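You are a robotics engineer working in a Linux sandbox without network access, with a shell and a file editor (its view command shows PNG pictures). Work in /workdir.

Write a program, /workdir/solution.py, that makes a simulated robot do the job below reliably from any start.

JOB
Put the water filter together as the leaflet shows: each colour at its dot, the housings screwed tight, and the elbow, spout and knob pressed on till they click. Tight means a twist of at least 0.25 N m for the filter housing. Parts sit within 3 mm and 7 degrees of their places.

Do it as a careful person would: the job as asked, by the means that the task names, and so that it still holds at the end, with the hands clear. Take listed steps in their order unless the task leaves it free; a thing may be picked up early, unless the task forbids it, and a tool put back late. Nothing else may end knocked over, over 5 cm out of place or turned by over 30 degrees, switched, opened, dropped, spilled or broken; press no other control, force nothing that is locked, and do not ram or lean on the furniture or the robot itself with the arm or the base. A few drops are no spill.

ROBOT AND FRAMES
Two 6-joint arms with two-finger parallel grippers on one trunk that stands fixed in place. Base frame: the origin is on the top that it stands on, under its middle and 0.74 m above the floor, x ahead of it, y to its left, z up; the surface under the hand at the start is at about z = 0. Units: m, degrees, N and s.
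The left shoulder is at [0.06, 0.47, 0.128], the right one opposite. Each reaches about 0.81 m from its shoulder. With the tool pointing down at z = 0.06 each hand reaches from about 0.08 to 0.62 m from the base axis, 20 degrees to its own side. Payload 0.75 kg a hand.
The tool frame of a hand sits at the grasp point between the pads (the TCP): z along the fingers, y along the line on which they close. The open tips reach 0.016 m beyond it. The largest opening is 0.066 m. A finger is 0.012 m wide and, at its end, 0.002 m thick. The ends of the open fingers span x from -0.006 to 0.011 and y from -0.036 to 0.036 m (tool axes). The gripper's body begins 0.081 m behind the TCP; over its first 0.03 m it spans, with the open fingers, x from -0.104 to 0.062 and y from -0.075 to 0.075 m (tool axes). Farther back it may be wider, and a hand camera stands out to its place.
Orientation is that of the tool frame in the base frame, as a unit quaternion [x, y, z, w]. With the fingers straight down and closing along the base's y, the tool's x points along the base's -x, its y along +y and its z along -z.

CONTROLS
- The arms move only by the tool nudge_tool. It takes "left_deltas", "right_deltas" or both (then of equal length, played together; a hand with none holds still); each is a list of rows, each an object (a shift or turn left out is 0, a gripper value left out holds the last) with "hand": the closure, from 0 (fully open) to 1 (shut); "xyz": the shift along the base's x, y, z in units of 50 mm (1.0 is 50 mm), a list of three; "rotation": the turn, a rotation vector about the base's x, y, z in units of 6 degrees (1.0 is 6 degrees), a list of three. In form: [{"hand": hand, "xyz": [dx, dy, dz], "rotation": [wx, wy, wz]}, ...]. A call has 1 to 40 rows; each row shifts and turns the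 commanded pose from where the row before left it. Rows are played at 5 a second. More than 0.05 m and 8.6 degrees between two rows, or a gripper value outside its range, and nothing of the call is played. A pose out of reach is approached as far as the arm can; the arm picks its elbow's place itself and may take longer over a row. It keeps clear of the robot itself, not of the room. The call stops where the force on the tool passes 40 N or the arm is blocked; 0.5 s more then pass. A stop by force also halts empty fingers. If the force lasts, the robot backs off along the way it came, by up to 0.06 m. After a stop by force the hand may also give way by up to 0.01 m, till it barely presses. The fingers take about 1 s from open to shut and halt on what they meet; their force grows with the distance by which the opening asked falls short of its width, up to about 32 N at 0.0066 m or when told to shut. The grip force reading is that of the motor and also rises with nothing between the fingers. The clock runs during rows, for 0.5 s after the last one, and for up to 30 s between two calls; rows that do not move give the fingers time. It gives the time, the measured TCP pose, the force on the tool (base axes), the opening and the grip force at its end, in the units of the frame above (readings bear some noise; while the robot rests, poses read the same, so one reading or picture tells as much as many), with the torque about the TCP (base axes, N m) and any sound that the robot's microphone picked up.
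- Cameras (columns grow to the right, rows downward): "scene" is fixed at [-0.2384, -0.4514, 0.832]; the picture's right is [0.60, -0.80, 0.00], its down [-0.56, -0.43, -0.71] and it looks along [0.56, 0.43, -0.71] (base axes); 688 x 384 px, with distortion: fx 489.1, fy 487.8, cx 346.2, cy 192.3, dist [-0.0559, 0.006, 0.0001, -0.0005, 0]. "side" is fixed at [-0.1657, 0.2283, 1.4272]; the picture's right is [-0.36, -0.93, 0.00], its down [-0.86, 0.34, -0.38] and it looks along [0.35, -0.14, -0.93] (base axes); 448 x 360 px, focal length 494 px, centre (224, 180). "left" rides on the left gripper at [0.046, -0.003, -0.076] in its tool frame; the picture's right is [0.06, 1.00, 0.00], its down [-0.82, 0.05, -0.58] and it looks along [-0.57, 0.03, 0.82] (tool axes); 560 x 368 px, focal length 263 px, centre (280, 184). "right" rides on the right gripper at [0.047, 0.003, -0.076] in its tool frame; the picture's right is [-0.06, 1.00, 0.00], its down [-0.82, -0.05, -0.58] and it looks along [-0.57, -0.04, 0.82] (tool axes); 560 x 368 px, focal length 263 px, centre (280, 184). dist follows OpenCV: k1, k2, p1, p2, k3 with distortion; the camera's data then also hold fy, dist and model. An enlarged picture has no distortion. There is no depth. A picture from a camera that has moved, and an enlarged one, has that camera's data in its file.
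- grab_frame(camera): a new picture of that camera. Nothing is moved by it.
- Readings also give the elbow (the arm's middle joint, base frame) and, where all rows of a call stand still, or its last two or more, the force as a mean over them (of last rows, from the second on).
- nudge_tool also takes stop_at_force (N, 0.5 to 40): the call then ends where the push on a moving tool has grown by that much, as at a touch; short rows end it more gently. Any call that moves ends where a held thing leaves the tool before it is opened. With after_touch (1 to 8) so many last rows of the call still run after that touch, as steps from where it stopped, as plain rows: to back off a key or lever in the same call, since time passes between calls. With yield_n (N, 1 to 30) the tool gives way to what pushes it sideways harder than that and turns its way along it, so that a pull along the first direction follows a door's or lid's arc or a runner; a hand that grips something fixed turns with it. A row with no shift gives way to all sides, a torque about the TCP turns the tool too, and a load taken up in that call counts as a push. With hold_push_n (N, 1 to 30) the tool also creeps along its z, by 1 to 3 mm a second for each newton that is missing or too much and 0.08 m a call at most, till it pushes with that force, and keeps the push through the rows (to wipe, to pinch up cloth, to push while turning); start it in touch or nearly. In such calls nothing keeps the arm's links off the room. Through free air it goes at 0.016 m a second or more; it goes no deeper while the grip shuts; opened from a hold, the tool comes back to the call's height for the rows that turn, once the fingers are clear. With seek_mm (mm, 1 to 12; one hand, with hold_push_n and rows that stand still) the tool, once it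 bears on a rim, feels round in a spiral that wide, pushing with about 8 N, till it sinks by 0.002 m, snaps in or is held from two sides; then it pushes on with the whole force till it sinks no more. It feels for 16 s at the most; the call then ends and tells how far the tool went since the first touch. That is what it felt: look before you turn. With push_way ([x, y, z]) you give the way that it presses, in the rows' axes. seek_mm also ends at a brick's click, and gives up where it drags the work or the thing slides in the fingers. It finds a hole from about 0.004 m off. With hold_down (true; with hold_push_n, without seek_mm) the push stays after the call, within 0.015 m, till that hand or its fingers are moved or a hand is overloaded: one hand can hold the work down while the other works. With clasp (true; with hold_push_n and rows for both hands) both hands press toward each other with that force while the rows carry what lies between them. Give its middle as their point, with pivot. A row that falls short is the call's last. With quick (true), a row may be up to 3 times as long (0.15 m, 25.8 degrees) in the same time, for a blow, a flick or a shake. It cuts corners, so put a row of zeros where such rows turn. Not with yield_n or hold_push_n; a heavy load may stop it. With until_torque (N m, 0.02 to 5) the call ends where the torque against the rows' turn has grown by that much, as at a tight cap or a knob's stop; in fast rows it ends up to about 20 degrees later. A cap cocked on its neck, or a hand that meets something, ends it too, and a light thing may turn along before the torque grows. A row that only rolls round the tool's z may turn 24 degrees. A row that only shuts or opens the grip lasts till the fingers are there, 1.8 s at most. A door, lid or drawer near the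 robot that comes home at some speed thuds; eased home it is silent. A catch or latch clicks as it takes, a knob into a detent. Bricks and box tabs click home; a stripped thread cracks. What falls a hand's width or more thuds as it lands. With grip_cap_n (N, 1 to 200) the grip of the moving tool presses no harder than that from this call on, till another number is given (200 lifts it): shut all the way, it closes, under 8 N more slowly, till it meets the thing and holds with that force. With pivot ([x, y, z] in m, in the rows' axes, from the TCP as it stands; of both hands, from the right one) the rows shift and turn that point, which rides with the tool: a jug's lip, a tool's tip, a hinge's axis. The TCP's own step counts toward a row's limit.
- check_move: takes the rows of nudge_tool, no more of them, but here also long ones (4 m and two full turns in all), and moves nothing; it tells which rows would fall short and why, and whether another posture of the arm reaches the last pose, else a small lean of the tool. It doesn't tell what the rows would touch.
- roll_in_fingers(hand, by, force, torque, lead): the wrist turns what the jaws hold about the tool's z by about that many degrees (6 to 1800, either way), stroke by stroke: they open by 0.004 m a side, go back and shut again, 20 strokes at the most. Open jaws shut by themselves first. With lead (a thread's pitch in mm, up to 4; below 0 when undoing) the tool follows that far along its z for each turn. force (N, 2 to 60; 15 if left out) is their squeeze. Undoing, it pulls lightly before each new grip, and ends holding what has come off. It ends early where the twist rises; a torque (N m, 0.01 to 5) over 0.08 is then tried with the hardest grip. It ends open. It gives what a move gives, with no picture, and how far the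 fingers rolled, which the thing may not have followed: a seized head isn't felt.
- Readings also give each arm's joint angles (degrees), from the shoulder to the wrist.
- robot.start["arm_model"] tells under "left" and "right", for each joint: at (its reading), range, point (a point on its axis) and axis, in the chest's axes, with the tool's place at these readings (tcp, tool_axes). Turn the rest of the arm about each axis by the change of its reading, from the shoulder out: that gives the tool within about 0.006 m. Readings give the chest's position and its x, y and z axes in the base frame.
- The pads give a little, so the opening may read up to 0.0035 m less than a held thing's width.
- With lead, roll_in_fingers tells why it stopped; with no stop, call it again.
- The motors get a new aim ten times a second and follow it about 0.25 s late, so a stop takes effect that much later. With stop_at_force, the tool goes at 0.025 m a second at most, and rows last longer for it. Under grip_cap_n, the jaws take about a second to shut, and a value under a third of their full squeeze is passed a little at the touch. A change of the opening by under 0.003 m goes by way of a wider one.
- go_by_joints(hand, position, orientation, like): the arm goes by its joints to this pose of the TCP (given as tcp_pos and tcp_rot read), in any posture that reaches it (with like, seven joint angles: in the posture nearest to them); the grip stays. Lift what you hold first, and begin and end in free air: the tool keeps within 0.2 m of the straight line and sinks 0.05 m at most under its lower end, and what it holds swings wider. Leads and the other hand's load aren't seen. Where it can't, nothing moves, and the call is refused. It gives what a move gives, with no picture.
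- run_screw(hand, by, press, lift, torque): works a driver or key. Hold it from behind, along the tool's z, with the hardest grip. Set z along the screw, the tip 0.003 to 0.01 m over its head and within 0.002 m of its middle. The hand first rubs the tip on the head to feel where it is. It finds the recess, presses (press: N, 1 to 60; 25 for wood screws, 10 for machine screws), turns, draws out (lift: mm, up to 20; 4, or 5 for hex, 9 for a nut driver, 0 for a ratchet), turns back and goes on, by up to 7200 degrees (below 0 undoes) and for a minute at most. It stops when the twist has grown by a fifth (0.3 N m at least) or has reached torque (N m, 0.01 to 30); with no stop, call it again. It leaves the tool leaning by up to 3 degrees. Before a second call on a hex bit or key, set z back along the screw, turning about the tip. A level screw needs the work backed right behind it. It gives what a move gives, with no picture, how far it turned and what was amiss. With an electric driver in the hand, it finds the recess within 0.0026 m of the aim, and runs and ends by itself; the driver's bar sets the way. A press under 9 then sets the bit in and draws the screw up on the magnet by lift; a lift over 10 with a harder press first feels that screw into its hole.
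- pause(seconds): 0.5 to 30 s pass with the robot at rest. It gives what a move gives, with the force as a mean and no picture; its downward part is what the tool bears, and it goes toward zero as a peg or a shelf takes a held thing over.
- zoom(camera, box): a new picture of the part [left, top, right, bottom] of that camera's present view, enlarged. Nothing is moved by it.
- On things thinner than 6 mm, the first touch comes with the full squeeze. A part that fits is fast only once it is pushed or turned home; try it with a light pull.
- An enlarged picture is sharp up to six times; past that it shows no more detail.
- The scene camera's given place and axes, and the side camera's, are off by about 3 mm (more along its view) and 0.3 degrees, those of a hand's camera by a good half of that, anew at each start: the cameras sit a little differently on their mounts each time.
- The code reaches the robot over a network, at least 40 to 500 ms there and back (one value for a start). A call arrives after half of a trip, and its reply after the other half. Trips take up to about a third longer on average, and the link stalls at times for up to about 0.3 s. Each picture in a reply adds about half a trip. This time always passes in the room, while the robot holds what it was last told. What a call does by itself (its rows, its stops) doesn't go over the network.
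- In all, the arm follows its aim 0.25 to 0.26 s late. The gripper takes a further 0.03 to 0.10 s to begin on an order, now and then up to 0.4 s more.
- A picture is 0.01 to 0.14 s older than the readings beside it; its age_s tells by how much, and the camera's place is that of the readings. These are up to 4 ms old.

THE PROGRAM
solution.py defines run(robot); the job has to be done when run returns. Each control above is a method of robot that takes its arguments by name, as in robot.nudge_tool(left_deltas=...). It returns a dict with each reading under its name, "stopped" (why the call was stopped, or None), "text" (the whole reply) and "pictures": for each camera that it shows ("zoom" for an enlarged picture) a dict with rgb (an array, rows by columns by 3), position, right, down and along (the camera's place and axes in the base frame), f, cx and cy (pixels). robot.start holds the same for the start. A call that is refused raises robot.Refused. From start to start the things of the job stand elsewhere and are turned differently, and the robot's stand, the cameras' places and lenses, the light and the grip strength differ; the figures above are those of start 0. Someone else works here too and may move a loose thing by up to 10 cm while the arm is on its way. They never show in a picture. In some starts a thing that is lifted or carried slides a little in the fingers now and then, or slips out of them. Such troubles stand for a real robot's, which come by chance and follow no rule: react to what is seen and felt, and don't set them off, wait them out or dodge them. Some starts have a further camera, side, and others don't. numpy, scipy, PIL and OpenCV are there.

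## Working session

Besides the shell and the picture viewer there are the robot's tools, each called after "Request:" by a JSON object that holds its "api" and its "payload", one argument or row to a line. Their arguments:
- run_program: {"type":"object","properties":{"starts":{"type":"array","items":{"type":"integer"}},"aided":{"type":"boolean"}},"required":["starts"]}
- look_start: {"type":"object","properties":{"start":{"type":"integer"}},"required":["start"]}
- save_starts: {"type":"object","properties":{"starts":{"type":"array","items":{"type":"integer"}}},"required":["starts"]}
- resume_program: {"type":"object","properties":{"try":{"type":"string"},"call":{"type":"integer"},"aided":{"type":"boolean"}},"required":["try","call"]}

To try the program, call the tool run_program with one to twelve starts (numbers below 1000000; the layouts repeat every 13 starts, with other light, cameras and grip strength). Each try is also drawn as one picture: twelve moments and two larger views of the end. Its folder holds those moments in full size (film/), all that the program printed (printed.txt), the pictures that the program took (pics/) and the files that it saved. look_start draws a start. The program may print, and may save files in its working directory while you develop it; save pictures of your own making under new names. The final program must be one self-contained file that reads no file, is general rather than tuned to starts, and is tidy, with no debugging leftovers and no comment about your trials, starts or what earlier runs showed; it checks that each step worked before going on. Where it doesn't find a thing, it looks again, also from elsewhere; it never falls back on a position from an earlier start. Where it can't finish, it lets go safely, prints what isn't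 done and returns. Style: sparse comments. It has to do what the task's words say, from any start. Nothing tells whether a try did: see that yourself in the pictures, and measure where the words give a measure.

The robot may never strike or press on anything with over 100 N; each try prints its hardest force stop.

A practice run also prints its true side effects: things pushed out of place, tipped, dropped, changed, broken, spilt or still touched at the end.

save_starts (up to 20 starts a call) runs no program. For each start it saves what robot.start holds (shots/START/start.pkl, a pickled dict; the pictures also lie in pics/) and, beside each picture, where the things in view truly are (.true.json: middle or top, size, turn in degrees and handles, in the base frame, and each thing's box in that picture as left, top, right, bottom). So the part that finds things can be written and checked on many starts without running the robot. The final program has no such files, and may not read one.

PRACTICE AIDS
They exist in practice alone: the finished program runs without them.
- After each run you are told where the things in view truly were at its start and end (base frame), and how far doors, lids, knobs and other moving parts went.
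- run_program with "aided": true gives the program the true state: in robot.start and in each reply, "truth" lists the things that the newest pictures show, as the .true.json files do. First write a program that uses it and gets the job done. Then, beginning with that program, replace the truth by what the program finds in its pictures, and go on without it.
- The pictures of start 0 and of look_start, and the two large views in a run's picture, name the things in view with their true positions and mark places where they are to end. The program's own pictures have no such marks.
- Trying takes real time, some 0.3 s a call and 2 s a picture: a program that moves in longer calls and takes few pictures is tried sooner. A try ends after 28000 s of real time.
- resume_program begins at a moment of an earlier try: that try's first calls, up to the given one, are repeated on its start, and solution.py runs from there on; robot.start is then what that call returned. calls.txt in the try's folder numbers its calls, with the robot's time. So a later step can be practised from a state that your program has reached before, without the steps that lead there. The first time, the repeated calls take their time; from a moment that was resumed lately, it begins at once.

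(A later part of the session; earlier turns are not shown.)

```bash
cd /workdir; cat dev/src/e_arm.py dev/src/f_rig.py
```

```text
# ---------------------------------------------------------------- moving

class Obstacles:
    """Signed distances to the table, the walls, the leaflet, the robot's stand and the things."""

    def __init__(self, board, things, balls=(), floor=0.0, bare=False):
        posts = [(np.array([-0.005, 0, 0.3]), UP, 0.3, 0.06)]
        for x, y, _ in SHOULDER.values():
            posts += [(np.array([x, y, 0]), UP, 0.082, 0.113), (np.array([x, y, 0]), UP, 0.14, 0.072)]
        self.boxes, self.floor = [], floor
        self.walls = apply(board.T, (0.375, 0.6, 0))[:2]
        balls = [np.reshape(balls, (-1, 4))]
        for thing in things if bare else [board] + things:
            shape = thing.shape
            posts += [(apply(thing.T, (x, y, (z0 + z1) / 2)), thing.axis, (z1 - z0) / 2, max(r0, r1))
                      for x, y, z0, z1, r0, r1, _ in shape.cones if z1 - z0 > 0.5 * MM]
            balls.append(placed(thing.T, shape.tube[::2]))
            if shape is LEAFLET:
                self.boxes.append((inv(thing.T @ pose(None, -0.05 * UP)), shape.box + [0.008, 0.008, 0.054]))
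            elif shape.box is not None:
                self.boxes.append((inv(thing.T), shape.box))
        posts += [(b[:3], UP, 0.8 * b[3], b[3]) for b in np.vstack(balls)]
        self.centre, self.axis, self.half, self.radius = (np.array(column) for column in zip(*posts))
        self.level, self.far = (self.centre * self.axis).sum(1), (self.centre ** 2).sum(1)

    def clearance(self, balls):
        p = balls[:, :3]
        h = p @ self.axis.T - self.level
        r = np.sqrt(np.maximum((p * p).sum(1)[:, None] - 2 * p @ self.centre.T + self.far - h * h, 0)) - self.radius
        h = np.abs(h) - self.half
        gaps = [np.where((h > 0) & (r > 0), np.hypot(h, r), np.maximum(h, r)).min(1), p[:, 2] - self.floor,
                (self.walls - p[:, :2]).min(1)]
        for T, half in self.boxes:
            d = np.abs(apply(T, p)) - half
            gaps.append(norm(np.maximum(d, 0), axis=1) + np.minimum(d.max(1), 0))
        return np.min(gaps, 0) - balls[:, 3]


class Arm:
    """One arm. Poses are true ones; joint angles are as read."""

    def __init__(self, side, rig):
        self.side, self.rig, self.calibration = side, rig, rig.calibration
        self.read(rig.robot.start)
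        self.command, self.way = self.q.copy(), np.zeros(6)
        self.mount = inv(self.reading) @ View(rig.robot.start['pictures'][side], side, rig.calibration).given
        self.held = self.grasp = None

    def read(self, reply):
        self.reading = pose(Rotation.from_quat(reply[self.side + '_tcp_rot']).as_matrix(), reply[self.side + '_tcp_pos'])
        self.q = joints_for(self.side, self.reading)
        self.gap, self.force = reply[self.side + '_finger_gap'], np.array(reply[self.side + '_force'])

    @property
    def T(self):
        return self.calibration.tool(self.side, self.q)

    def solve(self, T, exact=True):
        """The joint angles for a pose, or None if it is out of reach; plans, not exact, keep some reach in hand."""
        true = joints_for(self.side, T)
        q = true - self.calibration.x[self.calibration.offset[self.side]]
        if exact:
            q = true - self.calibration.bend(self.side, q)
        inside = (q > JOINT_LOW).all() and (q < JOINT_HIGH).all() and true[2] > JOINT_LOW[2] - 5 * DEG
        return q if inside and norm(T[:3, 3] - T[:3, 2] * HAND - SHOULDER[self.side]) < (0.604 if exact else 0.595) else None

    def balls(self, q=None, gap=None):
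        q = self.q if q is None else q
        return arm_balls(self.side, q + self.calibration.x[self.calibration.offset[self.side]], self.gap if gap is None else gap)

    def slack(self, q, way):
        """How far the command must lead each joint, against friction and weight, when it moves that way."""
        load = gravity_torque(self.side, q)[1]
        return (np.array([0.22, 0.2 + 0.06 * load, 0.42, 0.12, 0.18, 0.25]) * way - [0, 0.08 * load - 0.2, 0.35, 0, 0, 0]) * DEG

    def rows(self, path, step):
        """Rows that carry the command along joint waypoints, in steps of at most that length."""
        extra = np.clip(self.command - self.q - self.slack(self.q, self.way), -1.2 * DEG, 1.2 * DEG)
        extra *= np.abs(path[-1] - self.q) < np.array([1.5, 1.5, 1.5, 4, 4, 4]) * DEG
        rows, before = [], self.q
        for q in path:
            self.way = np.clip(self.way + (q - before) / (0.08 * DEG), -1, 1)
            goal, before = q + self.slack(q, self.way) + extra, q
            for count in itertools.count(1):
                poses = [chain(self.side, self.command + (goal - self.command) * i / count)[2] for i in range(count + 1)]
                moves = np.array([np.r_[b[:3, 3] - a[:3, 3], rot_vector(b[:3, :3] @ a[:3, :3].T)] for a, b in zip(poses, poses[1:])])
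                if norm(moves[:, :3], axis=1).max() < step and norm(moves[:, 3:], axis=1).max() < 8.4 * DEG:
                    break
            rows += [{'xyz': (m[:3] / 0.05).tolist(), 'rotation': (m[3:] / (6 * DEG)).tolist()} for m in moves]
            self.command = goal
        return rows

    def play(self, rows, **options):
        for first in range(0, len(rows), 40):
            reply = self.rig.call('nudge_tool', **{self.side + '_deltas': rows[first:first + 40]}, **options)
            if reply['stopped']:
                self.command, self.way = self.q.copy(), np.zeros(6)
                break
        return reply

    def follow(self, path, step=0.048, **options):
        for waypoints in (path, path[-1:]):
            reply = self.play(self.rows(waypoints, step), **options)
            if reply['stopped'] and 'stop_at_force' not in options:
                raise Trouble(f"the {self.side} arm was stopped: {reply['stopped']}")
            lag = log_pose(inv(self.reading) @ chain(self.side, self.command)[2])
            if norm(self.force) > 11 or (norm(lag[:3]) < 0.022 and norm(lag[3:]) < 4 * DEG):
                return reply
            self.command, self.way = self.q.copy(), np.zeros(6)
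        raise Trouble(f'the {self.side} arm falls short')

    def line(self, goal, step=0.02, **options):
        start = self.T
        count = int(norm(goal[:3, 3] - start[:3, 3]) / step + 1)
        turn = rot_vector(goal[:3, :3] @ start[:3, :3].T)
        path = [self.solve(pose(rot(turn * s) @ start[:3, :3], start[:3, 3] + s * (goal[:3, 3] - start[:3, 3])))
                for s in np.arange(1, count + 1) / count]
        if any(q is None for q in path):
            raise Trouble(f'the {self.side} arm cannot reach')
        return self.follow(path, **options)

    def plumb(self, shift, point=TIP):
        """Shifts that point of the tool a little by shoulder and wrist alone, as the other joints would stick and jump."""
        origins, axes = joint_axes(chain(self.side, self.q + self.calibration.bend(self.side, self.q)))
        J = np.cross(axes, apply(self.T, point) - origins).T * [0, 1, 0, 1, 1, 0]
        self.follow([self.q + np.linalg.solve(J.T @ J + 1e-5 * np.eye(6), J.T @ shift)], 0.008)

    def lower(self, point, spot, step, steer=True):
        """Steps that point of the tool down to the spot, or till it bears on something; returns the height left."""
        idle = 0
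        while True:
            miss = spot - apply(self.T, point)
            if miss[2] > -0.7 * MM or idle > 0.009:
                return -miss[2]
            drop = min(step, 1.5 * MM - miss[2])
            self.plumb(np.r_[0.6 * miss[:2] * (steer and norm(miss[:2]) > 0.45 * MM), -drop], point)
            idle = max(0, idle + 0.8 * drop + apply(self.T, point)[2] - spot[2] + miss[2])
            self.rig.note('  low', (apply(self.T, point) - spot) * 1e3, self.force) #D

    def settle(self, goal, point=TIP, across=0.5 * MM, height=1 * MM):
        """Trims the joints till that point of the tool is where it would be at the goal; returns the miss."""
        for attempt in range(7):
            T = self.T
            miss = apply(goal, point) - apply(T, point)
            turn = rot_vector(goal[:3, :3] @ T[:3, :3].T)
            if attempt == 6 or (norm(miss[:2]) < across and abs(miss[2]) < height and norm(turn) < 2 * DEG):
                return miss
            origins, axes = joint_axes(chain(self.side, self.q + self.calibration.bend(self.side, self.q)))
            scale = 1 / np.array([across, across, height] + [2.5 * DEG] * 3)
            J = np.c_[np.cross(axes, apply(T, point) - origins), axes].T * scale[:, None]
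            stiff = np.full(6, 1 / (5 * DEG) ** 2)
            for _ in range(3):
                dq = np.linalg.solve(J.T @ J + np.diag(stiff), J.T @ (np.r_[miss, turn] * scale))
                least = np.where(dq * self.way > 0, [0.12, 0.08, 0.4, 0, 0, 0.5], [0.3, 0.25, 0.7, 0, 0, 1]) * DEG
                stiff[np.abs(dq) < least] = 1e10
            self.follow([self.q + np.clip(dq, -2.9 * DEG, 2.9 * DEG)])

    def grip(self, gap, **options):
        self.play([{'hand': float(np.clip(1 - gap / OPEN, 0, 1))}], **options)

    def clearance(self, q, obstacles, gap=None):
        balls = self.balls(q, gap)
        if self.held:
            tool = chain(self.side, q + self.calibration.x[self.calibration.offset[self.side]])[2]
            points = apply(tool @ self.grasp, self.held.shape.hull)
            balls = np.vstack([balls, np.c_[points, np.zeros(len(points))]])
        return min(obstacles.clearance(balls).min(), self.folded(balls))

    @staticmethod
    def folded(balls):
        """The room between the hand and the upper arm."""
        upper, hand = balls[:len(UPPER_BALLS):2], balls[len(UPPER_BALLS) + len(FORE_BALLS)::3]
        return (norm(upper[:, None, :3] - hand[:, :3], axis=2) - upper[:, 3:] - hand[:, 3]).min()

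    def raised(self, q, lift):
        """Joint angles with the fingertips that much higher; the tool leans out if the reach asks for it."""
        T = self.calibration.tool(self.side, q)
        hinge = np.cross(unit((T[:3, 3] - SHOULDER[self.side]) * [1, 1, 0]), UP)
        for lean in (0, 5, 10, -10, 20, -20, 30):
            found = self.solve(pose(rot(hinge * lean * DEG) @ T[:3, :3], T[:3, 3] + UP * lift))
            if found is not None and np.abs(found - q).max() < 90 * DEG:
                return found

    def route(self, goal, obstacles, margin=0.014):
        """Joint waypoints to the goal that keep clear of everything, as low as may be; or None."""
        ends = [(self.calibration.tool(self.side, q)[:3, 3], self.clearance(q, obstacles)) for q in (self.q, goal)]

        def clear(a, b):
            count = int(np.abs((b - a) * [1, 1, 1, 0.5, 0.5, 0.3]).max() / (1.3 * DEG)) + 1
            for i in sorted(range(1, count + 1), key=lambda n: -(n & -n)):
                q = a + (b - a) * i / count
                here = chain(self.side, q + self.calibration.x[self.calibration.offset[self.side]])[2][:3, 3]
                need = min([margin] + [room - 0.003 + 0.15 * norm(here - end) for end, room in ends])
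                if self.clearance(q, obstacles) < need:
                    return False
            return True

        if clear(self.q, goal):
            return [goal]
        for level in np.arange(0.06, 0.36, 0.03):
            vias = [self.raised(q, level - end[2]) if level > end[2] + 0.005 else q for q, (end, _) in zip((self.q, goal), ends)]
            if all(q is not None for q in vias) and clear(*vias) and clear(self.q, vias[0]) and clear(vias[1], goal):
                return [q for q in vias if q is not self.q and q is not goal] + [goal]
        chance = np.random.default_rng(0)
        for lift in (0.03, 0.08, 0.15):
            a, b = (self.raised(q, lift) for q in (self.q, goal))
            a, b = a if a is not None and clear(self.q, a) else self.q, b if b is not None and clear(b, goal) else goal
            for _ in range(40):
                via = np.clip(a + (b - a) * chance.uniform(0, 1, 6) + chance.normal(0, 20 * DEG, 6), JOINT_LOW, JOINT_HIGH)
                if self.clearance(via, obstacles) > margin and clear(a, via) and clear(via, b):
                    return [a, via, b, goal]


# ---------------------------------------------------------------- the robot and what it knows of the table

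TALLEST = 0.14
STAND = np.vstack([np.c_[along(np.zeros(3), (-0.14, 0, 0.75), 30), np.r_[0.045, 0.035, np.full(28, 0.025)]]]
                  + [np.c_[p * [1, 1, 0] + z * UP + r * circle(16), np.full(16, size)] for p in SHOULDER.values()
                     for z, r, size in ((0.01, 0.087, 0.02), (0.03, 0.04, 0.028), (0.08, 0.025, 0.03), (0.15, 0.015, 0.035))]
                  + [np.c_[along(p * [1, 1, 0.3], p * [1, 1, 0.3] - [0.21, 0, 0], 5), np.full(5, 0.06)] for p in SHOULDER.values()])


class Rig:
    def __init__(self, robot):
        self.robot, self.calibration = robot, Calibration()
        self.arms = {side: Arm(side, self) for side in SIDES}
        self.fixed = {name: View(picture, name, self.calibration) for name, picture in robot.start['pictures'].items()
                      if name in ('scene', 'side')}
        self.board = self.leaflet = self.base = None
        self.floor = TALLEST
        self.parts, self.done, self.gains = [], [], {}

    def call(self, name, **arguments):
        try:
            reply = getattr(self.robot, name)(**arguments)
        except self.robot.Refused as refusal:
            raise Trouble(f'{name} was refused: {refusal}') from None
        if 'left_tcp_pos' in reply:
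            for arm in self.arms.values():
                arm.read(reply)
                if arm.held:
                    arm.held.T = arm.T @ arm.grasp
        return reply

    def note(self, *words, view=None, thing=None): #D
        self.robot.note(*words, view=view, thing=thing) #D
 #D
    def things(self, *without):
        return [t for t in [self.board, self.leaflet, self.base] + self.parts if t is not None and t not in without]

    def other(self, arm):
        return self.arms['left' if arm.side == 'right' else 'right']

    def obstacles(self, arm, *without):
        return Obstacles(self.board, self.things(self.board, arm.held, *without), self.other(arm).balls()[::2], self.floor)

    def picture(self, camera, box=None):
        if box is None:
            picture = self.call('grab_frame', camera=camera)['pictures'][camera]
        else:
            picture = self.call('zoom', camera=camera, box=[float(b) for b in box])['pictures']['zoom']
        arm = self.arms.get(camera)
        view = View(picture, camera, self.calibration, arm and arm.mount)
        for other in self.arms.values():
            if other is arm:
                view.hide_fingers(arm.gap)
                view.hide_balls(other.balls()[:len(UPPER_BALLS)])
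            else:
                view.hide_balls(other.balls())
        view.hide_balls(STAND)
        if box is None:
            view.balance(self.things())
            self.gains.setdefault(camera, []).append(view.gain)
        view.gain = np.median(self.gains[camera][-9:], 0)
        return view

    def tiles(self, camera, low, high, scale):
        """Enlarged pictures, at about scale px a metre, that cover a stretch of the table."""
        whole = self.fixed[camera]
        grid = np.mgrid[low[0]:high[0]:12j, low[1]:high[1]:20j, 0.03:0.03:1j].reshape(3, -1).T
        uv, depth = whole.project(grid)
        size = whole.size / np.clip(scale * np.median(depth) / whole.f, 1.05, 6)
        uv = np.clip(uv, 0, whole.size)
        first, last = np.maximum(uv.min(0) - 8, 0), np.minimum(uv.max(0) + 8, whole.size)
        counts = np.ceil((last - first - 0.25 * size) / (0.75 * size)).astype(int)
        views = []
        for index in np.ndindex(*np.maximum(counts, 1)):
            share = np.where(counts > 1, np.array(index) / np.maximum(counts - 1, 1), 0.5)
            corner = np.clip(first + (last - first - size) * share, 0, whole.size - size)
            if (np.abs(uv - corner - size / 2) < 0.45 * size).all(1).any():
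                views.append(self.picture(camera, np.r_[corner, corner + size]))
        return views

    def travel(self, arm, goal):
        path = None if goal is None else arm.route(goal, self.obstacles(arm))
        if path is None:
            raise Trouble(f'the {arm.side} arm finds no free way')
        arm.follow(path, 0.03 if arm.held else 0.048)

    def park(self, arm, waist=0.0):
        goal = np.array([waist * np.sign(SHOULDER[arm.side][1]), -8, 85, 0, 100, 0]) * DEG
        if np.abs(goal - arm.q).max() > 8 * DEG:
            self.travel(arm, goal)

    def viewpoint(self, arm, spot, distance, turn=0.0, pitch=0.0, below=18.0):
        """Joint angles that show the spot from that distance, about as wished; or None."""
        obstacles = self.obstacles(arm)
        aim = apply(arm.mount, (0, 0, 0)) + distance * rot_y(-below * DEG)[:, 2]
        changes = itertools.product((0, 20, -20, 45, -45, 90, -90, 135, -135), (0, 10, -10, 20, -20, 35, -35))
        for swing, lean in sorted(changes, key=lambda c: abs(c[0]) + 3 * abs(c[1])):
            R = downward(heading(spot - SHOULDER[arm.side]) + (turn + swing) * DEG, (pitch + lean) * DEG)
            q = arm.solve(pose(R, spot - R @ aim))
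            if q is not None and q[2] > 35 * DEG and arm.clearance(q, obstacles) > 0.015:
                return q

    def look(self, arm, spot, distance, **wishes):
        q = self.viewpoint(arm, np.asarray(spot, float), distance, **wishes)
        if q is None:
            raise Trouble(f'the {arm.side} arm cannot look there')
        self.travel(arm, q)
        return self.picture(arm.side)

    def enlarged(self, view, spot, size):
        """A new picture from the same camera of what lies within size of the spot."""
        uv, depth = view.project(spot)
        box = view.size * np.clip(2 * size * view.f / depth / view.size[1], 1 / 6, 0.95)
        corner = np.clip(uv - box / 2, 0, view.size - box)
        return self.picture(view.camera, np.r_[corner, corner + box])

    def sight_fingers(self, arm, view):
        """Corrects the hand camera's mount by where the fingertips show."""
        tool, cal = Thing('knob', self.calibration.tool(arm.side, view.q)), self.calibration
        tool.gap, middle = arm.gap, pose(None, tool.shape.middle)
        info = fit(tool, [view], [], 0.005, np.r_[[0.004] * 3, [0.01] * 3], make=FingerEdges)
        if tool.score > 0.55:
            seen = inv(view.T) @ tool.T @ middle
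            noise = np.linalg.inv(info / 2 + np.diag([1e3] * 3 + [10] * 3)) + np.diag([0.3 * MM] * 3 + [0.5 * DEG] * 3) ** 2
            states = cal.camera[arm.side]
            cal.update(lambda x: log_pose(inv(seen) @ inv(arm.mount @ exp_pose(x[states])) @ middle), noise, [states], 30)
            view.refresh()
        return tool.score

    def sight_base(self, view, reach):
        """Fits the base in the view and lets the calibration learn from it; True if that went well."""
        cal = self.calibration
        view.refresh()
        base, others = self.base.at(cal.base_pose()), self.things(self.base)
        if reach > 0.008:
            edges = Edges(view, base, others)
            if len(edges) < 40:
                return False
            shift = edges.best_shift(reach)[0] / view.f
            base.T = view.T @ pose(rot((-shift[1], shift[0], 0))) @ inv(view.T) @ base.T
            fit(base, [view], others, 0.008)
        info = fit(base, [view], others, 0.003)
        if base.score < 0.4 or sum(map(len, base.edges)) < 50:
            return False
        middle = pose(None, BASE.middle)
        seen = inv(view.T) @ base.T @ middle
        lever = np.eye(6)
        lever[:3, 3:] = np.cross(np.eye(3), inv(seen)[:3, 3])
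        noise = np.linalg.inv(info / 3 + np.diag([1e2] * 3 + [1] * 3)) + lever @ np.diag([0.3 * MM] * 3 + [0.07 * DEG] * 3) ** 2 @ lever.T
        states = [cal.camera[view.camera], cal.base] + ([] if view.q is None else [cal.offset[view.camera], cal.sag[view.camera]])
        good = cal.update(lambda x: log_pose(inv(seen) @ inv(view.pose_for(x)) @ cal.base_pose(x) @ middle), noise, states, 60)
        self.base.T = cal.base_pose()
        view.refresh()
        return good
```

```bash
cd /workdir; cat dev/src/i_plan.py dev/src/j_work.py
```

```text
# ---------------------------------------------------------------- choosing grips

# How far above its foot (mm) the fingers may take each part; the first is the best.
GRIP_HEIGHTS = {'seal': (0,), 'washer': (0,), 'cap': (6,), 'housing': (68, 78, 52), 'flow limiter': (13.5,), 'check valve': (13.5,),
                'elbow': (18, 26), 'spout': (26, 18), 'knob': (11,), 'sediment cartridge': (42, 52),
                'carbon cartridge': (42, 52), 'mineral cartridge': (42, 52)}
PITCHES = np.array([0, 8, 15, 22, 29, 36, 44, 52, 60, 68, -10, -20, -30, -40]) * DEG
TWISTS = np.arange(0, 360, 15) * DEG
FLIP = np.diag([1.0, -1, -1, 1])


def gripping(shape, pitch, height):
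    """The tool's pose in the frame of a part that it holds; flat rings are taken with the tips at their foot."""
    R, lean = downward(0, pitch), np.sin(pitch)
    if height == 0:
        return pose(R, UP * (4.7 - 4 * abs(lean)) * abs(lean) * MM - R @ (TIP + [4 * MM * lean, 0, 0]))
    return pose(R, UP * height * MM - R @ (TIP - UP * 3 * MM))


def aligned(shape, T, like):
    """The pose T, a round part's being twisted about its axis to be nearest to like."""
    M = T[:3, :3].T @ like[:3, :3]
    return T if len(shape.tube) else T @ pose(rot_z(np.arctan2(M[1, 0] - M[0, 1], M[0, 0] + M[1, 1])))


def flipped(shape, T):
    return T @ pose(None, UP * shape.height) @ FLIP


def two_ended(shape):
    return shape.cones[:, 6].min() > 0


def opening(shape):
    return min(2 * shape.radius + 0.014, OPEN)


def backed(T, distance):
    return moved(T, -distance * T[:3, 2])


def stand_off(part, tool):
    """How far back from a grip the fingers are clear of the part, and the camera sees it well."""
    points = apply(inv(tool) @ part.T, part.shape.hull)
    return max(TIP[2] - points[np.abs(points[:, 0]) < 0.03, 2].min() + 0.016, 0.04)


class Site:
    """A pose at which a part is taken or put down; it comes to or leaves it straight down or up, by rise."""

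    def __init__(self, rig, part, T, rise=0.02):
        self.part, self.rise, self.costs = Thing(part.kind, T), rise, {}
        self.obstacles = Obstacles(rig.board, rig.things(rig.board, part))

    def cost(self, arm, grip, twists):
        """The cost of the best way for the hand to be here with that grip, and the tool's pose for it."""
        key = arm.side, grip.tobytes(), tuple(twists)
        if key not in self.costs:
            options, best = [], (np.inf, None)
            for twist in twists:
                T = self.part.T @ pose(rot_z(twist)) @ grip
                q = arm.solve(T, exact=False) if T[2, 2] < -0.3 else None
                if q is not None:
                    near = np.minimum(q - JOINT_LOW, JOINT_HIGH - q)
                    skew = abs(T[2, 1]) if self.part.axis[2] < 0.99 else 0
                    options.append((0.6 * np.exp(-near / (8 * DEG)).sum() + 0.04 * (q[3] ** 2 + q[5] ** 2) + 8 * skew ** 2, T))
            for cost, T in sorted(options, key=lambda o: o[0]):
                if cost >= best[0]:
                    break
                best = min(best, (cost + self.crowding(arm, T), T), key=lambda o: o[0])
            self.costs[key] = best
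        return self.costs[key]

    def crowding(self, arm, T):
        back, worst = stand_off(self.part, T), 0
        poses = [moved(T, UP * 3 * MM), backed(T, back), moved(T, UP * self.rise), backed(T, back / 2), backed(T, back / 5)]
        path = [arm.solve(p, exact=False) for p in poses]
        if any(q is None or np.abs(q - path[0]).max() > 60 * DEG for q in path):
            return np.inf
        for i, q in enumerate(path):
            balls = arm.balls(q, opening(self.part.shape))
            room = self.obstacles.clearance(balls)
            fingers, body = room[-len(FINGER_BALLS):], room[:-len(FINGER_BALLS)].min()
            if i == 0:
                lifted = self.obstacles.clearance(balls[-len(FINGER_BALLS):] + [0, 0, 4 * MM, 0])
                fingers = np.where(lifted - fingers > 3.9 * MM, fingers + 4 * MM * (fingers > 2.3 * MM), fingers)
            if fingers.min() < 1.5 * MM or body < 3 * MM or arm.folded(balls) < 0.005:
                return np.inf
            worst = max(worst, 2 * np.exp(-fingers.min() / (2 * MM)) + 2 * np.exp(-body / (6 * MM)))
        return worst


def grips_for(part):
    """Grips as (cost, the tool's pose in the part's frame, the twists that are left free)."""
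    shape, grips = part.shape, []
    for (i, height), pitch in itertools.product(enumerate(GRIP_HEIGHTS[part.kind]), PITCHES):
        cost, grip = 0.15 * i + (pitch / (35 * DEG)) ** 2 * (1 if pitch > 0 else 1.5), gripping(shape, pitch, height)
        hand = np.vstack([HAND_BALLS, finger_balls(2 * shape.radius + 0.004)])
        for twist in TWISTS if len(shape.tube) else (0,):
            T = pose(rot_z(twist)) @ grip
            balls = placed(T, hand)
            tube = (norm(balls[:, None, :3] - shape.tube[:, :3], axis=2) - balls[:, 3:] - shape.tube[:, 3]).min(initial=1)
            beside, above = norm(balls[:, :2], axis=1) - shape.radius, balls[:, 2] - shape.height
            if tube > 4 * MM and (np.maximum(beside, above) - balls[:, 3]).min() > 0:
                grips.append((cost + np.exp(-tube / (4 * MM)), T, (0,) if len(shape.tube) else TWISTS))
    return grips


class Move:
    """One grip that carries a part from a site to another."""

    def __init__(self, cost=np.inf, arm=None, start=None, take=None, end=None, put=None):
        self.cost, self.arm, self.start, self.take, self.end, self.put = cost, arm, start, take, end, put


def best_move(arms, grips, starts, end, weight=1.0):
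    best = Move()
    for (cost, grip, twists), arm, start in itertools.product(sorted(grips, key=lambda g: g[0]), arms, starts):
        if weight * cost < best.cost:
            first, take = start.cost(arm, grip, twists)
            if weight * cost + first < best.cost:
                second, put = end.cost(arm, grip, TWISTS if end.rise < 0.0205 else twists)
                if weight * cost + first + second < best.cost:
                    best = Move(weight * cost + first + second, arm, start, take, end, put)
    return best


def spare_spots(rig, part, places, count):
    """Level spots with free room, within easy reach of the arms nearest to the places."""
    grid = np.mgrid[0.08:0.52:0.02, -0.42:0.43:0.02, 0:0:1j].reshape(3, -1).T
    levels = ground(rig.board, grid[:, None] + (part.shape.radius + 0.012) * circle(8))
    grid[:, 2] = levels[:, 0]
    grid = grid[np.ptp(levels, axis=1) == 0]
    room = free_room(grid, rig.things(part), rig.board) - part.shape.radius
    shoulders = [min(SHOULDER.values(), key=lambda s: norm(s - p)) for p in places]
    cost = sum(np.maximum(np.abs(norm((grid - s)[:, :2], axis=1) - 0.39) - 0.09, 0) for s in shoulders)
    cost += 1.5 * np.maximum(0.07 - room, 0) + 0.03 * norm(grid - places[0], axis=1)
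    cost[room < 0.018] = np.inf
    spots = []
    while len(spots) < count and cost.min() < np.inf:
        spots.append(grid[cost.argmin()])
        cost[norm(grid - spots[-1], axis=1) < 0.05] = np.inf
    return spots


def plan(rig, part, seat, rise):
    """The next move that brings the part toward its seat: straight there, or by way of a spare spot."""
    shape, arms, grips = part.shape, list(rig.arms.values()), grips_for(part)
    poses = [part.T, flipped(shape, part.T)] if two_ended(shape) else [part.T]
    starts = [Site(rig, part, T) for T in poses if T[2, 2] > -0.5]
    end = Site(rig, part, seat, max(rise, 0.021))
    best = best_move(arms, grips, starts, end)
    total = best.cost
    if total > 1.6:
        for spot in spare_spots(rig, part, (part.centre, seat[:3, 3]), 7):
            middle = Site(rig, part, pose(None, spot))
            first = best_move(arms, grips, starts, middle, 0.2)
            if first.cost + 1 < total:
                turned = first.put @ inv(first.take) @ first.start.part.T
                cost = first.cost + 1 + best_move(arms, grips, [Site(rig, part, turned)], end).cost
                if cost < total:
                    best, total = first, cost
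    best.final, best.cost = best.end is end, total
    return best


# ---------------------------------------------------------------- the job

class Seat:
    """A part's place on the base (mm, degrees); it meets its guide at entry above that, and is free of all at rise."""

    def __init__(self, kind, x, y, z, entry, rise=0, yaw=0):
        self.kind, self.place = kind, pose(rot_z(yaw * DEG), np.array([x, y, z]) * MM)
        self.entry, self.rise = entry * MM, (max(entry, rise) + 9) * MM


CARTRIDGES = {-85: 'sediment cartridge', 0: 'carbon cartridge', 85: 'mineral cartridge'}
STEPS = [[Seat('seal', x, 31, 27, 12.5, 35) for x in CARTRIDGES],
         [Seat('washer', x, 31, 39.5, 22.5) for x in CARTRIDGES],
         [Seat(kind, x, 31, 45.5, 16.5) for x, kind in CARTRIDGES.items()],
         [Seat('cap', x, 31, 101.5, 6) for x in CARTRIDGES],
         [Seat('housing', x, 31, 32, 82) for x in (0, -85, 85)],
         [Seat('flow limiter', -100, -42, 32.5, 10), Seat('check valve', 100, -42, 32.5, 10)],
         [Seat('elbow', -100, -42, 27, 24, yaw=180), Seat('spout', 100, -42, 27, 24)],
         [Seat('knob', 0, -42, 27, 13)]]


class Handling(Survey):
    def close_up(self, arm, part):
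        """A picture from the hand and an enlargement of the part in it."""
        wide = self.picture(arm.side)
        return wide, self.enlarged(wide, part.centre, 0.008 + 1.1 * part.shape.reach)

    def sight_part(self, arm, part, reach):
        """Refines a loose part's pose from where the hand is."""
        wide, close = self.close_up(arm, part)
        before, others = part.T, self.things(part)
        edges = Edges(wide, part, others)
        if reach > 0.005 and len(edges) > 12:
            spot = wide.project(part.centre)[0] + edges.best_shift(reach)[0]
            part.T = moved(part.T, wide.on_level(spot, part.centre[2]) - part.centre)
        tilt = 0.02 if part.axis[2] > 0.998 else 0.1
        spread, anchor = [0.008, 0.008, 0.002, tilt, tilt, 0.2], part.T
        fit(part, [wide], others, 0.005, spread, anchor)
        fit(part, [close], others, 0.002, spread, anchor)
        part.T = aligned(part.shape, part.T, before)
        self.note('sight', part.kind, part.score, (part.T[:3, 3] - before[:3, 3]) * 1e3, 'z', part.T[2, 3] * 1e3, 'tilt', angle_between(part.axis, UP) / DEG, view=close, thing=part) #D
        if part.score < 0.8 * part.shape.least:
            part.T = before
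            raise Trouble(f'the {part.kind} is not where it was')

    def sight_held(self, arm, view):
        """Measures how the part sits in the fingers."""
        part, tool = arm.held, self.calibration.tool(arm.side, view.q)
        part.T = anchor = tool @ arm.grasp
        axes = np.c_[unit(np.cross(tool[:3, 1], part.axis)), tool[:3, 1], part.axis]
        spread = [0.004, 0.001, 0.004, 1.5 * DEG, 8 * DEG, 8 * DEG]
        for reach in (0.004, 0.0015):
            fit(part, [view], self.things(part), reach, spread, anchor, axes)
        self.note('held', part.kind, part.score, axes.T @ (part.centre - apply(anchor, part.shape.middle)) * 1e3, axes.T @ rot_vector(part.T[:3, :3] @ anchor[:3, :3].T) / DEG, view=view, thing=part) #D
        arm.grasp = inv(tool) @ part.T

    def local_base(self, view):
        """The base's pose as this one picture shows it, so that the arm's own errors cancel."""
        self.sight_base(view, 0.005)
        base = self.base.at(self.base.T)
        fit(base, [view], self.things(self.base), 0.003, np.r_[[0.002] * 3, [0.2 * DEG] * 2, 0.4 * DEG])
        self.note('base', base.score, self.calibration.surprise, (base.T[:3, 3] - self.base.T[:3, 3]) * 1e3, self.calibration.x[44:47], view=view, thing=base) #D
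        return base

    def pick(self, arm, part, take):
        grip = inv(part.T) @ take
        back = stand_off(part, take)
        self.park(self.other(arm))
        arm.grip(opening(part.shape))
        self.travel(arm, arm.solve(backed(take, back)))
        self.sight_part(arm, part, 0.015)
        near = max(stand_off(part, part.T @ grip) - 0.03, 0.012)
        arm.line(backed(part.T @ grip, near))
        self.sight_part(arm, part, 0.003)
        take = part.T @ grip
        flat = part.shape.height < 0.007
        goal = moved(take, UP * 4 * MM * flat)
        arm.line(goal, 0.008)
        miss = arm.settle(goal, across=1 * MM)
        if flat:
            arm.lower(TIP, apply(take, TIP), 0.004, steer=False)
        before = (arm.T[:3, 3] - take[:3, 3]) * 1e3 #D
        arm.grip(0)
        self.note('grip', miss * 1e3, before, (arm.T[:3, 3] - take[:3, 3]) * 1e3, 'gap', arm.gap * 1e3) #D
        arm.grasp = inv(arm.T) @ part.T
        arm.grasp[1, 3] -= apply(arm.grasp, (0, 0, inv(arm.grasp)[2, 3]))[1]
        arm.held = part
        arm.line(moved(arm.T, UP * 0.02), 0.008)
        if arm.gap < 2 * part.shape.radius - 0.005:
            raise Trouble(f'the {part.kind} is not in the fingers')

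    def carrying(self, arm, T):
        """The tool's pose that has the held part at T."""
        return aligned(arm.held.shape, T, arm.T @ arm.grasp) @ inv(arm.grasp)

    def bring(self, arm, T, rise):
        """Carries the held part to above T, and measures how it sits in the fingers."""
        self.travel(arm, arm.solve(moved(T @ inv(arm.grasp), UP * rise)))
        wide, close = self.close_up(arm, arm.held)
        self.sight_held(arm, close)
        return wide

    def let_go(self, arm):
        part = arm.held
        arm.grip(opening(part.shape))
        arm.held = None
        arm.line(backed(arm.T, stand_off(part, arm.T)), 0.01)

    def insert(self, arm, T, rise):
        """Lowers the held part onto its seat T."""
        part = arm.held
        foot = apply(arm.grasp, (0, 0, 0))
        goal = self.carrying(arm, moved(T, UP * (rise + 3.5 * MM)))
        if norm(goal[:3, 3] - arm.T[:3, 3]) > 0.012 or angle_between(goal[:3, 2], arm.T[:3, 2]) > 2 * DEG:
            arm.line(moved(goal, UP * 2 * MM), 0.006)
        n0 = self.robot.n #D
        miss = arm.settle(goal, foot, height=2 * MM)
        first = arm.T @ arm.grasp #D
        self.note('settled', self.robot.n - n0, miss * 1e3) #D
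        arm.lower(foot, T[:3, 3] + UP * (rise - 2.5 * MM), 0.003)
        if part.kind != 'washer':
            arm.lower(foot, T[:3, 3] - UP * (2 + 10 * (part.kind == 'cap')) * MM, 0.005, steer=False)
        self.note('insert', miss * 1e3, 'tilt', angle_between(first[:3, 2], T[:3, 2]) / DEG, 'end', (part.T[:3, 3] - T[:3, 3]) * 1e3, angle_between(part.axis, T[:3, 2]) / DEG, arm.force) #D

    def seated(self, arm, part, place):
        """How far the part is from its place on the base: along its axis, sideways, and in tilt."""
        wide, close = self.close_up(arm, part)
        base = self.local_base(wide)
        close.refresh()
        anchor = base.T @ place
        part.T = anchor
        for reach in (0.004, 0.0015):
            fit(part, [close], [base] + self.things(part, self.base), reach, [0.001, 0.001, 0.005, 0.1, 0.1, 0.2], anchor)
        off = log_pose(inv(anchor) @ part.T)
        self.note('seated', part.kind, part.score, off[:3] * 1e3, off[3:] / DEG, view=close, thing=part) #D
        return off


class Job(Handling):
    def install(self, arm, part, seat, end):
        wide = self.bring(arm, end, seat.rise)
        self.insert(arm, self.local_base(wide).T @ seat.place, seat.entry)
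        self.let_go(arm)
        self.seated(arm, part, seat.place)

    def recover(self, arm, part):
        """Lets go safely, and finds the part again."""
        if arm.held and arm.gap > 2 * part.shape.radius - 0.005:
            return self.put_aside(arm)
        arm.held = None
        arm.grip(OPEN)
        self.parts.remove(part)
        self.search(part.centre)

    def set_down(self, arm, T):
        self.bring(arm, T, 0.02)
        self.insert(arm, T, 0.002)
        self.let_go(arm)

    def put_aside(self, arm):
        part = arm.held
        self.lift_clear(arm)
        sites = [Site(self, part, pose(None, spot)) for spot in spare_spots(self, part, (part.centre, SHOULDER[arm.side]), 7)]
        _, put = min((site.cost(arm, inv(arm.grasp), TWISTS) for site in sites), key=lambda option: option[0])
        self.set_down(arm, put @ arm.grasp)

    def fill(self, seat):
        """Puts a part in that seat."""
        kind, place = seat.kind, seat.place
        for attempt in range(8):
            moves = [(plan(self, t, self.base.T @ place, seat.rise), t) for t in self.parts if t.kind == kind]
            move, part = min(moves, key=lambda m: m[0].cost)
            if move.arm is None:
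                raise Trouble(f'no grip on the {kind} is within reach')
            self.note('PLAN', kind, place[:2, 3] * 1e3, move.arm.side, move.final, move.cost, angle_between(move.take[:3, 2], -UP) / DEG, angle_between(move.put[:3, 2], -UP) / DEG) #D
            part.T = move.start.part.T
            end = move.put @ inv(move.take) @ part.T
            try:
                self.pick(move.arm, part, move.take)
                if not move.final:
                    self.set_down(move.arm, end)
                    continue
                self.install(move.arm, part, seat, end)
            except Trouble as trouble:
                self.note('TROUBLE', trouble) #D
                self.recover(move.arm, part)
                continue
            self.parts.remove(part)
            self.done.append(kind)
            self.base.shape = self.base.shape.joined(part.shape, place)
            return
```

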